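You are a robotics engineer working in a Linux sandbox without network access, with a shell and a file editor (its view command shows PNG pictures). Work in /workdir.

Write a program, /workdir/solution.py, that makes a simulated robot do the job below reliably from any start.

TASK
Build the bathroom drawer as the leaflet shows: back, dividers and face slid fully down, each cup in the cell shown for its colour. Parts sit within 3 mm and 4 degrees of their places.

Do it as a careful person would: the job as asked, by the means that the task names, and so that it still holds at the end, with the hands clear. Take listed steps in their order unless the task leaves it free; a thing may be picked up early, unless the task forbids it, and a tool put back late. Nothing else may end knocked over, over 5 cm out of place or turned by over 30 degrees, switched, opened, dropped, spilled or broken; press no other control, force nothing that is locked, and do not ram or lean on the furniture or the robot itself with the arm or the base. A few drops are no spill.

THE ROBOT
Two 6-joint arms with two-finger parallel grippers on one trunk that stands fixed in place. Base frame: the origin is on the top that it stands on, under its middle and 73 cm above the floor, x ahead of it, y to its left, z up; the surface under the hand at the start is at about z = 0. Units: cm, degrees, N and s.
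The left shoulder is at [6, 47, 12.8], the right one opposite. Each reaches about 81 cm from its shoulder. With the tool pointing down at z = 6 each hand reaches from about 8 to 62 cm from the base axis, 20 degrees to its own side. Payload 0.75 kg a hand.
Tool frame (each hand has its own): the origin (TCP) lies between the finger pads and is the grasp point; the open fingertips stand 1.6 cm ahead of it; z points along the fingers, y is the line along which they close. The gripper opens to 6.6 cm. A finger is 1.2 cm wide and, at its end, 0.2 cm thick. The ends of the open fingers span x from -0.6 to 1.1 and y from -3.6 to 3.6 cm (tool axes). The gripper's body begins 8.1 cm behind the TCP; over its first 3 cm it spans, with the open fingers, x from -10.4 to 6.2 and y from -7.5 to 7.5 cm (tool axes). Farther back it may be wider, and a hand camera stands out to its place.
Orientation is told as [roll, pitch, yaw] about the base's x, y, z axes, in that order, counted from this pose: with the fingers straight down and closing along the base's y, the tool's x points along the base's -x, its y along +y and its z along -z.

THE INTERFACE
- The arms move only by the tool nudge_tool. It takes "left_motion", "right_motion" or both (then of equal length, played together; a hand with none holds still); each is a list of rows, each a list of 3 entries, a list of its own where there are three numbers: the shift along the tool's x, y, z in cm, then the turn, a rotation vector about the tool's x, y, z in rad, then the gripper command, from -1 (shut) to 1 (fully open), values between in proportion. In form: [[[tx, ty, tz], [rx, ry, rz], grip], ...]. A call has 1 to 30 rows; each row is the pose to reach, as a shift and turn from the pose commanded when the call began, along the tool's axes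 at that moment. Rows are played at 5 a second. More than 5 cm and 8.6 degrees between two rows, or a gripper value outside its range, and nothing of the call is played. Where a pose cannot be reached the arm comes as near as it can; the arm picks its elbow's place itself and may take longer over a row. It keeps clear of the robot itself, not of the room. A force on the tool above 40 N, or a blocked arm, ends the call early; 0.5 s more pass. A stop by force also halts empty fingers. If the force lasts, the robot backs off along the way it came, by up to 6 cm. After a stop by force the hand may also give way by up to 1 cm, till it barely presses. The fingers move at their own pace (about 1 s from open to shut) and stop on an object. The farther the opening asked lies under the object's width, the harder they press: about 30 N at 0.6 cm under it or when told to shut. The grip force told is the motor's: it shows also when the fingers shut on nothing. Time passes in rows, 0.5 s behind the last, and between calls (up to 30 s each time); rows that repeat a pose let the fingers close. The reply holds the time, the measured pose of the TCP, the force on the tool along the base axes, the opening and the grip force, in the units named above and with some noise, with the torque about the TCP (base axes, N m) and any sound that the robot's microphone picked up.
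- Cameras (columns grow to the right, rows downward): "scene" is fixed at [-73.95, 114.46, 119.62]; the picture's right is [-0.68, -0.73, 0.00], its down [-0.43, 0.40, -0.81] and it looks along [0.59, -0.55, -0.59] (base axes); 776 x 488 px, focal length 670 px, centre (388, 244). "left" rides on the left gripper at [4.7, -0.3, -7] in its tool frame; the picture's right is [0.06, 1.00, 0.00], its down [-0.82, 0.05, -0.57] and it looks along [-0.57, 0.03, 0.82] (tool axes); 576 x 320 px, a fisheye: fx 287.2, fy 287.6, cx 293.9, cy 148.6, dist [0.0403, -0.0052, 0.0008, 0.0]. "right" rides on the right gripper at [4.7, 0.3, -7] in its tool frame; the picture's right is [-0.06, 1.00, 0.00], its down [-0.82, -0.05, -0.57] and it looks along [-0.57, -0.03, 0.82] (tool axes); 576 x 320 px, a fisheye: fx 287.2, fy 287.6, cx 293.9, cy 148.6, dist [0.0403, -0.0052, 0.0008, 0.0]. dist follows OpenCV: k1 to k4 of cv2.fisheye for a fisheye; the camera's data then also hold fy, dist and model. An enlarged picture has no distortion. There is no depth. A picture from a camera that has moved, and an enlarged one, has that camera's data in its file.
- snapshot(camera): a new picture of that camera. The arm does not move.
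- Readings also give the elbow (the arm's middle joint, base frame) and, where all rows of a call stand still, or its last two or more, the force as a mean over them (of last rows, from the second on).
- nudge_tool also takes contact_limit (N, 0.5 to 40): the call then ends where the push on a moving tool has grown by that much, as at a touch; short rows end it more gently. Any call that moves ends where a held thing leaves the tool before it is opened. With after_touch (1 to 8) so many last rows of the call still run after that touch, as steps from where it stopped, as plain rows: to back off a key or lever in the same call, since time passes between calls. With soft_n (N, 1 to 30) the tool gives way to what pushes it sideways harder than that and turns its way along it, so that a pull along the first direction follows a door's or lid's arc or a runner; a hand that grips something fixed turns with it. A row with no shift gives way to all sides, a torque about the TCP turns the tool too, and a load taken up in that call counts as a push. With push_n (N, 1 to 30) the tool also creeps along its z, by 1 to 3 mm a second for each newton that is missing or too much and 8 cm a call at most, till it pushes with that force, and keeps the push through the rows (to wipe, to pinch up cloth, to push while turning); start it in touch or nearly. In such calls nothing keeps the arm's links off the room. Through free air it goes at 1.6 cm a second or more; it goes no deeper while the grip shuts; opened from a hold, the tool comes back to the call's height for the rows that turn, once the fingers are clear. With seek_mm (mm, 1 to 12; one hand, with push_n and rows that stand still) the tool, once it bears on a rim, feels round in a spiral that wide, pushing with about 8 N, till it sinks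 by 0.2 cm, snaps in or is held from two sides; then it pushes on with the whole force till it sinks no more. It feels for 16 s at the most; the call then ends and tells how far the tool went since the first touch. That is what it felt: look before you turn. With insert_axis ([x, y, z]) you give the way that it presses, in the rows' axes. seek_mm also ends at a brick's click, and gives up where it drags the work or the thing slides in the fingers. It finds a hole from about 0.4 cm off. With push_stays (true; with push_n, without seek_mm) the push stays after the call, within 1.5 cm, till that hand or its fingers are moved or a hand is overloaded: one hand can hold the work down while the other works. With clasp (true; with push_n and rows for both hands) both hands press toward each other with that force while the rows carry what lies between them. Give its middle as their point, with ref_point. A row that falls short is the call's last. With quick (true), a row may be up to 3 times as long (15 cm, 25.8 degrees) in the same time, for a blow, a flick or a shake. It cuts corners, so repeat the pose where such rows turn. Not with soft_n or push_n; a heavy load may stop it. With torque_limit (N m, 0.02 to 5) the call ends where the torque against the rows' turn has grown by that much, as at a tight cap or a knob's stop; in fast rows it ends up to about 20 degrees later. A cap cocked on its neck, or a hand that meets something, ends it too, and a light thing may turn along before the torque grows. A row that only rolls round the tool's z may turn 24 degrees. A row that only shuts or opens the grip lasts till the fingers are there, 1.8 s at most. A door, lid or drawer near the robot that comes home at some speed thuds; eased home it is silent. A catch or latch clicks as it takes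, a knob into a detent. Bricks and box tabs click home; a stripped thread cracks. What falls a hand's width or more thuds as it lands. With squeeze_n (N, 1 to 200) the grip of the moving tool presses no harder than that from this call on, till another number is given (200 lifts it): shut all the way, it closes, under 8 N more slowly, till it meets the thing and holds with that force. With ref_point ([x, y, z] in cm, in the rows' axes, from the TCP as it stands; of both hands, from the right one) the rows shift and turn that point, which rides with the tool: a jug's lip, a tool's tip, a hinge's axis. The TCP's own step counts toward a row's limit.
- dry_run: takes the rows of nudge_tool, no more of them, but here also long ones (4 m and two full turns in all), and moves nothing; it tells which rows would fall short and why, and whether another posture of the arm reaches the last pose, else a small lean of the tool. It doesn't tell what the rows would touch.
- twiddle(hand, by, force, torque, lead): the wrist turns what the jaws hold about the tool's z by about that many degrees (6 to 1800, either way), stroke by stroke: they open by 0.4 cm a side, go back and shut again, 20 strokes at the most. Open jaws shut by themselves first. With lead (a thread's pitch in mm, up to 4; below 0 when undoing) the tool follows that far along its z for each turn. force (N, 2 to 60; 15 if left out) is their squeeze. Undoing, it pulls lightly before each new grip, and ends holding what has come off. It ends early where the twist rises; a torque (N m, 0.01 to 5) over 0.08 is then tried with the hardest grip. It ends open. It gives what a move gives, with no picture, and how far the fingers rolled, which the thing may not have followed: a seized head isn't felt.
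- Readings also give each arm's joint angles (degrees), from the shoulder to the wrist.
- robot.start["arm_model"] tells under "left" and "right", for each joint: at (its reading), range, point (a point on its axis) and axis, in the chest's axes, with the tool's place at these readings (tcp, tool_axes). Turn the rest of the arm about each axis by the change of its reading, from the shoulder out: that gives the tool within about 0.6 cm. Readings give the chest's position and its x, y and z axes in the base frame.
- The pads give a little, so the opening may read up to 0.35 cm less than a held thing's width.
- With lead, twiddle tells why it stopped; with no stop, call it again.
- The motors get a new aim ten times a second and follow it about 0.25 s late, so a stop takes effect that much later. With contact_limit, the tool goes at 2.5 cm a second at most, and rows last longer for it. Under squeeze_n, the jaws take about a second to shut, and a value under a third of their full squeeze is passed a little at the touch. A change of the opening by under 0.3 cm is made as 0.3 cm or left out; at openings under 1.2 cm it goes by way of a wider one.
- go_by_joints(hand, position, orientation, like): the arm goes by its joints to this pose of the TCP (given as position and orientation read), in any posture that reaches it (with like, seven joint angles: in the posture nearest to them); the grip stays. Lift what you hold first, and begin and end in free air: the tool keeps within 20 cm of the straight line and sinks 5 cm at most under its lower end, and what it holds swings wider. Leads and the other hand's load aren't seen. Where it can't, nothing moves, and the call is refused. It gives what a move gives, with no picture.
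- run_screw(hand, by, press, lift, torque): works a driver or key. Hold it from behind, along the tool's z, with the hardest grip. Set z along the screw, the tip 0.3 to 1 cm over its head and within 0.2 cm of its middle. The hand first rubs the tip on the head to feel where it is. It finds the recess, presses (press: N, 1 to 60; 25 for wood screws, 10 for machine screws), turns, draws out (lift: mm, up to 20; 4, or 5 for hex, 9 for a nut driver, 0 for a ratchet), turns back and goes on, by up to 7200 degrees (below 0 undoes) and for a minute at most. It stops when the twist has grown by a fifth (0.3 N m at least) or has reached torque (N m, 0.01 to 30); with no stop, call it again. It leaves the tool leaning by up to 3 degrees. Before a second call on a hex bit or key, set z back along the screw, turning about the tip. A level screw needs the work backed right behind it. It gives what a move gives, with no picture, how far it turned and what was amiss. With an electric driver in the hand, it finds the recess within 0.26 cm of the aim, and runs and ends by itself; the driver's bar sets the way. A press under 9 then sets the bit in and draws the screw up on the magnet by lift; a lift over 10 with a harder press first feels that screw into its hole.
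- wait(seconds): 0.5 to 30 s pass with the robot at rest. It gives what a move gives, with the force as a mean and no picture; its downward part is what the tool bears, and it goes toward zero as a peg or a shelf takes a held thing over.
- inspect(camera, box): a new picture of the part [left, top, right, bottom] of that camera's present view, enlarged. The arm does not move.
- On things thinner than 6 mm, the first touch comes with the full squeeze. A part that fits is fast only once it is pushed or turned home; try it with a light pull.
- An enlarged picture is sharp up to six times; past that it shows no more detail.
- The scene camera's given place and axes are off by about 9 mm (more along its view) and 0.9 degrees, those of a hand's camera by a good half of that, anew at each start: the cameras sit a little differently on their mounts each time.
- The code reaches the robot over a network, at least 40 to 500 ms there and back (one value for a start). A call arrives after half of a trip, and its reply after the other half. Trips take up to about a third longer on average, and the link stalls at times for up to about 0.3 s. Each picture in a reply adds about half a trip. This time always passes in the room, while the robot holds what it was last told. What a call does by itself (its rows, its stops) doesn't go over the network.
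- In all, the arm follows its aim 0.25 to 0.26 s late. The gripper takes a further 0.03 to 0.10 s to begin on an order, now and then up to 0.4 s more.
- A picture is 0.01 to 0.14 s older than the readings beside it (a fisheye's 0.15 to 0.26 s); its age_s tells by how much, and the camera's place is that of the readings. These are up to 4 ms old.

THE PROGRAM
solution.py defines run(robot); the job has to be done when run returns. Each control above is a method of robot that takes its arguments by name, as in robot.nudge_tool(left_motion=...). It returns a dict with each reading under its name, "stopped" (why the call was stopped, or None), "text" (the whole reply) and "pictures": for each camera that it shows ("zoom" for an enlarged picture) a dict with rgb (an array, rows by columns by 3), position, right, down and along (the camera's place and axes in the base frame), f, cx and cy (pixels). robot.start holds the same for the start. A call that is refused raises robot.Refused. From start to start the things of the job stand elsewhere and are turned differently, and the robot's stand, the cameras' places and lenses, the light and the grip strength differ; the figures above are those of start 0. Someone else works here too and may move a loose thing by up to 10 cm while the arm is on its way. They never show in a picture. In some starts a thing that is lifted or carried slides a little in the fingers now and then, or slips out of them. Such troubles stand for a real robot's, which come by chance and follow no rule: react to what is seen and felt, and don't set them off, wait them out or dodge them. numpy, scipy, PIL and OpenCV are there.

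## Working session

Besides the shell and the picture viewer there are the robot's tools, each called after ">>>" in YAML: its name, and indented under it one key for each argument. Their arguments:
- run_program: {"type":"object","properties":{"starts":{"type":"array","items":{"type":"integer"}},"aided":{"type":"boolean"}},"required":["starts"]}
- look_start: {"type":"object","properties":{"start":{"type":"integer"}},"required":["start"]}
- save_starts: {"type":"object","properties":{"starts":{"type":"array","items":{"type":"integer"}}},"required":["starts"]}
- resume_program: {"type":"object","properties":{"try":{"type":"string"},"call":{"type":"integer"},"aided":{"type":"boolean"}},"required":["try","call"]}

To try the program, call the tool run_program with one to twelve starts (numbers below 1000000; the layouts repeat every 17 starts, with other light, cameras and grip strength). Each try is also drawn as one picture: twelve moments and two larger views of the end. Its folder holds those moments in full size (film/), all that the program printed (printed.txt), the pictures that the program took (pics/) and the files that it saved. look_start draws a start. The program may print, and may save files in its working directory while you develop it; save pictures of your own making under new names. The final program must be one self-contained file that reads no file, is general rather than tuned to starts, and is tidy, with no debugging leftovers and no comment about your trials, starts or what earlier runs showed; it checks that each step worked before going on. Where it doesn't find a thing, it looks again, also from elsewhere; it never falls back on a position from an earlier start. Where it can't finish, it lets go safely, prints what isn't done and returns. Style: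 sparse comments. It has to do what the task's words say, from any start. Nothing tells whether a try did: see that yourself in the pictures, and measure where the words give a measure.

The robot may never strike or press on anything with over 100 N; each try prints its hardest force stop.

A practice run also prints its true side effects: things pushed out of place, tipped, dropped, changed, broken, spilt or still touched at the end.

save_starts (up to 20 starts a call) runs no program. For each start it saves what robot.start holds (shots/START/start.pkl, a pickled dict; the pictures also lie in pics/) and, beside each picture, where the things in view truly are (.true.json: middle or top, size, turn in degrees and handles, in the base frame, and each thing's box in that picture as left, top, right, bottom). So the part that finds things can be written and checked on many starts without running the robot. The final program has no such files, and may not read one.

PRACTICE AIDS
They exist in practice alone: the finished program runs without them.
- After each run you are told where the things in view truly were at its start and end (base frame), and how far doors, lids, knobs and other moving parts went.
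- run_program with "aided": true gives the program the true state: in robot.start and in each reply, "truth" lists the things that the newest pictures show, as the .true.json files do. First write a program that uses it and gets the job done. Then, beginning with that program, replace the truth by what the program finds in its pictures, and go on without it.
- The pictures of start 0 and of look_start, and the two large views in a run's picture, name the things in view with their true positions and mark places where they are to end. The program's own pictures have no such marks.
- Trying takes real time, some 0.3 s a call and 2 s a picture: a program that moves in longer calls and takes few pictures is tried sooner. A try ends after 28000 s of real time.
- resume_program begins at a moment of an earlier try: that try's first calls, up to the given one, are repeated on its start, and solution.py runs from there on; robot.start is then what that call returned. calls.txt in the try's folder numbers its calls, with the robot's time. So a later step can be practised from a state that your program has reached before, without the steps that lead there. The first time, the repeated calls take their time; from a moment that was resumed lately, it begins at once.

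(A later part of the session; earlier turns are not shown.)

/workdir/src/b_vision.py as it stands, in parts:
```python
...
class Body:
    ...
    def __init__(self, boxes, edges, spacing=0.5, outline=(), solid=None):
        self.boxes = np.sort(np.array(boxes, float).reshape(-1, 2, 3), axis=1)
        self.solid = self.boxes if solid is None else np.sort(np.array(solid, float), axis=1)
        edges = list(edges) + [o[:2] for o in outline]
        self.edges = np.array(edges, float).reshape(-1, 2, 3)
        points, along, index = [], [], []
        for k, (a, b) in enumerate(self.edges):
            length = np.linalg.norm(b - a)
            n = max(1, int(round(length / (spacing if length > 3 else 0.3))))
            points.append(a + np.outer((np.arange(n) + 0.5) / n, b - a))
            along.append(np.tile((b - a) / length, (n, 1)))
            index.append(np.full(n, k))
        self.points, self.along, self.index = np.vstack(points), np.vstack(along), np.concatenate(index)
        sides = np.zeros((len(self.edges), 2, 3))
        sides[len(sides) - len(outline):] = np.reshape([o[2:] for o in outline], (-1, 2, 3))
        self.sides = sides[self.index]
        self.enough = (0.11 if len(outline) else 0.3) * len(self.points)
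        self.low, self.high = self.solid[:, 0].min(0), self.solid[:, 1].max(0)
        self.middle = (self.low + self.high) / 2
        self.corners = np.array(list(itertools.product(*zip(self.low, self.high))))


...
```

```bash
cd /workdir && sed -i 's/(0.11 if len(outline) else 0.3)/(0.18 if len(outline) else 0.3)/' src/b_vision.py && cut -c1-210 runs/009_start9/printed.txt | head -90; grep -h "measure" runs/01[0-3]*/printed.txt | awk '{printf "%s/%s ", $3,$4}' | fold -w 200
```

```text
== call 50 t=135.1 surveyed
  leaflet None 0.72 [47.6 41.7  0.3]
  #1 leaflet 0.74 [ 0.43  0.43 -0.14 -0.15 -0.38 -0.38 -0.38 -0.39 -0.39 -0.39 -0.39 -0.39]
  #2 refit face 0.79 0.66
  #3 refit cup 0.63 0.67 0.39 0.39 0.38 0.39
  cup white -0.12 [17.4 27.8  4.7]
  #4 refit cup 0.62 0.59 0.42 0.35 0.54 0.43
  cup teal 0.72 [18.4 38.7  4.3]
  #5 refit cup 0.74 0.63 0.44 0.33 0.38 0.48
  cup white -0.13 [35.7 40.9  4.4]
  #6 refit cup 0.65 0.63 0.46 0.45 0.36 0.56
  cup teal 0.73 [28.  38.6  4.4]
== call 70 t=231.6 back
back 0.0 [('right', [0.0, 0.0, 5.5], 0)]
  #7 refit back 0.77
  #8 refit back 0.86
  closing in None [0.29 0.5 ] [ 0.7 -0.8  1.5]
  gripped 0.81 0.9 [0.56 0.84] [1.3 2.2 3.2]
  lifted None 0.81 [-0.4  1.  -3.7]
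  #9 measure 0.83 0.82 shell moved [0.4 -0.4 -0.0mm -0.0 0.0 -0.0d] slid [0.9 0.8 5.7mm 0.7 0.9 -0.1d] in shell [0.8 -1.7 73.2mm 0.7 -0.8 -0.0d]
  stage 6.800000000000001 None [-0.8 1.4 -5.6mm 0.4 0.3 0.3d] [0.4 1.8 1.1]
  #10 measure 0.81 0.82 shell moved [-0.0 0.1 -0.0mm -0.0 0.0 -0.0d] slid [0.5 0.3 -0.6mm -0.3 0.0 -0.0d] in shell [-0.5 1.0 62.4mm 0.2 0.4 0.3d]
  stage 5.4 None [-0.3 0.9 0.6mm 0.2 -0.1 -0.1d] [-0.4  1.1  1.6]
  #11 measure 0.81 0.82 shell moved [-0.1 0.0 -0.0mm -0.0 0.0 0.0d] slid [-0.0 -0.0 -0.2mm -0.1 -0.1 -0.3d] in shell [-0.6 1.0 54.4mm 0.3 0.1 0.1d]
  down None [0.6 0.7 0.7mm -0.0 -0.0 -0.3d] [0.1 0.2 3.3]
  #12 measure 0.80 0.78 shell moved [0.1 0.1 -0.0mm 0.0 0.0 0.0d] slid [1.0 0.9 -0.2mm -0.2 1.0 0.6d] in shell [2.6 -0.5 0.7mm -0.2 -1.1 -1.0d]
  #13 refit back 0.82
  seated [0.2 -0.1 0.0mm -0.0 0.3 0.1d]
== call 122 t=322.4 long divider
long divider 0.4 [('right', [-1.6, 0.0, 3.6], 0)]
  #14 refit long divider 0.76 0.67
  #15 refit long divider 0.71
  closing in None [0.07 0.61] [-0.2  0.9  1.4]
  gripped 0.51 0.6 [0.16 0.36] [ 0.  -1.1  0.1]
  lifted None 0.51 [-0.7 -0.7 -1.9]
  #16 measure 0.83 0.76 shell moved [0.3 -0.2 0.0mm 0.0 -0.0 0.0d] slid [-0.8 0.8 -0.1mm -0.1 -0.4 -0.1d] in shell [0.3 0.0 79.5mm -0.2 0.4 -0.1d]
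  stage 6.800000000000001 None [0.1 0.6 -1.6mm 0.0 0.0 0.3d] [0.  1.1 1.4]
  #17 measure 0.82 0.74 shell moved [-0.0 0.1 0.0mm 0.0 0.0 -0.0d] slid [0.2 0.5 -0.3mm 0.0 0.1 0.0d] in shell [0.3 0.2 66.2mm 0.1 0.0 0.3d]
  stage 5.4 None [-0.1 0.6 -0.3mm 0.1 -0.0 -0.1d] [0.7 1.  1.5]
  #18 measure 0.85 0.75 shell moved [-0.1 0.0 0.0mm 0.0 0.0 0.0d] slid [0.2 -0.1 -0.2mm 0.2 0.2 -0.1d] in shell [0.1 0.8 53.0mm 0.2 -0.1 -0.0d]
  down None [-0.0 0.1 0.1mm -0.2 0.1 -0.4d] [0.2 1.1 9.6]
  #19 measure 0.87 0.74 shell moved [-0.2 0.2 0.0mm 0.0 0.0 -0.1d] slid [1.3 0.2 0.1mm 0.6 0.9 0.2d] in shell [1.9 -0.1 0.3mm 0.3 -0.8 -0.5d]
  #20 refit long divider 0.88
  seated [0.2 0.4 -0.0mm 0.1 0.1 0.1d]
== call 172 t=410.4 long divider
long divider 0.6 [('right', [-1.6, 0.0, 3.6], 12)]
  #21 refit long divider 0.87 0.67
  #22 refit long divider 0.67
  closing in None [0.24 0.31] [ 0.5 -0.4  1.1]
  gripped 0.51 0.6 [0.36 0.45] [ 0.2 -0.4  5.6]
  lifted None 0.51 [ 0.1 -0.3 -2.5]
  #23 measure 0.88 0.73 shell moved [-0.2 0.2 0.0mm 0.0 0.0 0.1d] slid [-0.9 0.8 -0.7mm -0.2 -0.3 0.3d] in shell [1.2 -0.3 79.3mm -0.1 0.2 -0.5d]
  stage 6.800000000000001 None [-0.7 0.7 -2.1mm 0.1 0.3 0.3d] [2.7 7.7 0.8]
  #24 measure 0.86 0.72 shell moved [-0.0 0.0 0.0mm 0.0 0.0 0.0d] slid [0.6 0.1 -0.0mm 0.1 0.0 0.1d] in shell [-0.4 0.6 66.3mm 0.2 0.2 0.3d]
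  stage 5.4 None [0.6 0.1 2.1mm 0.1 -0.1 0.1d] [-0.7  0.6  2.8]
  #25 measure 0.87 0.72 shell moved [0.0 -0.0 0.0mm 0.0 0.0 -0.0d] slid [-0.4 0.2 -0.8mm 0.2 -0.7 0.1d] in shell [0.0 -0.0 55.7mm 0.3 0.5 0.0d]
  down None [0.8 -0.5 0.8mm 0.1 -0.3 -0.0d] [-0.8  0.   3.4]
  #26 measure 0.77 0.76 shell moved [0.3 -0.3 0.0mm 0.0 0.0 0.1d] slid [-0.1 0.2 0.7mm -0.1 -0.4 -0.3d] in shell [0.5 -0.5 -0.0mm -0.1 0.0 0.1d]
  #27 refit long divider 0.82
  seated [0.3 -0.4 -0.1mm -0.3 0.3 0.2d]
== call 224 t=502.7 short divider
short divider 0.0 [('left', [0.0, 0.0, 3.6], 0)]
  #28 refit short divider 0.92 0.67
  #29 refit short divider 0.74
  closing in None [0.31 0.57] [1.7 0.4 2.2]
  gripped 0.51 0.6 [0.16 0.24] [-2.3  1.5  0.4]
  lifted None 0.51 [-0.2  0.  -3.2]
  #30 measure 0.89 0.63 shell moved [-1.0 -0.4 -0.0mm 0.0 0.0 -0.1d] slid [-3.2 -1.2 -0.3mm -0.2 -0.0 -0.1d] in shell [-2.1 0.3 79.7mm -0.3 0.2 0.8d]
  stage 6.800000000000001 None [0.1 -0.1 -1.6mm -0.2 0.0 -0.2d] [ 1.3 -4.4 -0.2]
  #31 measure 0.89 0.73 shell moved [0.5 -0.3 -0.0mm 0.0 -0.0 0.1d] slid [0.1 0.2 -0.8mm 0.0 -0.2 0.2d] in shell [0.1 -0.1 67.2mm -0.2 0.2 -0.5d]
  stage 5.4 None [-0.1 -2.1 -0.8mm -0.2 0.0 0.5d] [-0.8 -1.2  0.8]
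  #32 measure 0.87 0.70 shell moved [0.2 0.1 -0.0mm 0.0 -0.0 0.0d] slid [-0.0 -0.1 -0.4mm 0.1 0.2 -0.1d] in shell [0.1 -2.2 52.7mm -0.2 -0.2 0.6d]
  stage 3.7 None [-0.2 -2.8 -0.7mm -0.2 -0.0 0.0d] [-0.2  0.4  1.1]
  #33 measure 0.87 0.54 shell moved [-0.7 -0.1 -0.0mm 0.0 -0.0 -0.1d] slid [0.5 -1.0 -0.1mm -0.1 0.5 -0.2d] in shell [0.8 -2.6 35.9mm -0.4 -0.5 0.4d]
  STOP 271 nudge_tool stopped in row 10 (left hand): the force on the tool changed by as much as was asked; the commanded pose now lies on the row's line, as far along as the tool go
  down stopped in row 10 (left hand): the force on the tool changed by as much as was asked; the commanded pose now lies on the row's line, as far along as the tool got [1.2 0.1 22.3mm 1.0 -0.5 -0.0d] [-1.   0.
  #34 measure 0.81 0.53 shell moved [0.3 0.2 0.0mm 0.0 -0.0 0.0d] slid [0.6 -0.6 -1.8mm -1.0 1.7 0.4d] in shell [2.6 0.2 24.3mm -0.0 -2.1 -0.5d]
  #35 refit short divider 0.24
  seated [-0.6 -1.0 0.3mm 0.6 0.9 1.4d]
== call 281 t=600.3 short divider
short divider 0.0 [('left', [0.0, 0.0, 3.6], 0)]
  #36 refit short divider 0.88 0.69
  #37 refit short divider 0.75
  closing in None [0.2  0.42] [ 0.6 -1.4  1.1]
  gripped 0.51 0.6 [0.17 0.8 ] [ 3.8 -1.6 -0.4]
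  lifted None 0.51 [-0.3 -0.3 -2.6]
  #38 measure 0.91 0.80 shell moved [0.6 0.2 -0.0mm -0.0 0.0 0.1d] slid [-3.1 -0.5 -1.0mm -0.0 -0.4 -0.0d] in shell [-2.6 1.4 78.4mm 0.0 0.3 0.3d]
  stage 6.800000000000001 None [-0.2 0.1 -0.5mm -0.0 0.1 -0.2d] [ 3.2 -6.4  0.9]
  #39 measure 0.75 0.80 shell moved [-0.1 -0.1 -0.0mm -0.0 0.0 -0.0d] slid [4.1 0.4 0.2mm 0.9 -4.8 3.1d] in shell [1.1 0.1 67.8mm 0.9 4.8 -3.2d]
  stage 5.4 None [1.8 -0.8 -0.6mm -0.1 0.2 -0.1d] [ 0.3 -0.6  1.3]
0.81/0.72 0.88/0.69 0.87/0.71 0.87/0.69 0.84/0.71 0.90/0.70 0.88/0.71 0.87/0.66 0.88/0.65 0.82/0.65 0.81/0.70 0.87/0.68 0.84/0.71 0.88/0.70 0.88/0.69 0.90/0.70 0.87/0.72 0.87/0.69 0.87/0.71 0.87/0.69 
0.88/0.69 0.87/0.69 0.88/0.69 0.89/0.71 0.88/0.70 0.88/0.67 0.88/0.69 0.87/0.69 0.88/0.68 0.87/0.67 0.85/0.67 0.88/0.69 0.87/0.71 0.86/0.67 0.81/0.68 0.87/0.69 0.84/0.71 0.89/0.66 0.83/0.63 0.85/0.64 
0.88/0.65 0.77/0.63 0.87/0.64 0.80/0.63 0.80/0.63 0.81/0.64 0.86/0.65 0.84/0.63 0.82/0.64 0.81/0.63 0.86/0.64 0.89/0.63 0.83/0.63 0.85/0.65 0.79/0.64 0.89/0.65 0.80/0.65 0.79/0.65 0.82/0.64 0.80/0.66 
0.76/0.65 
```

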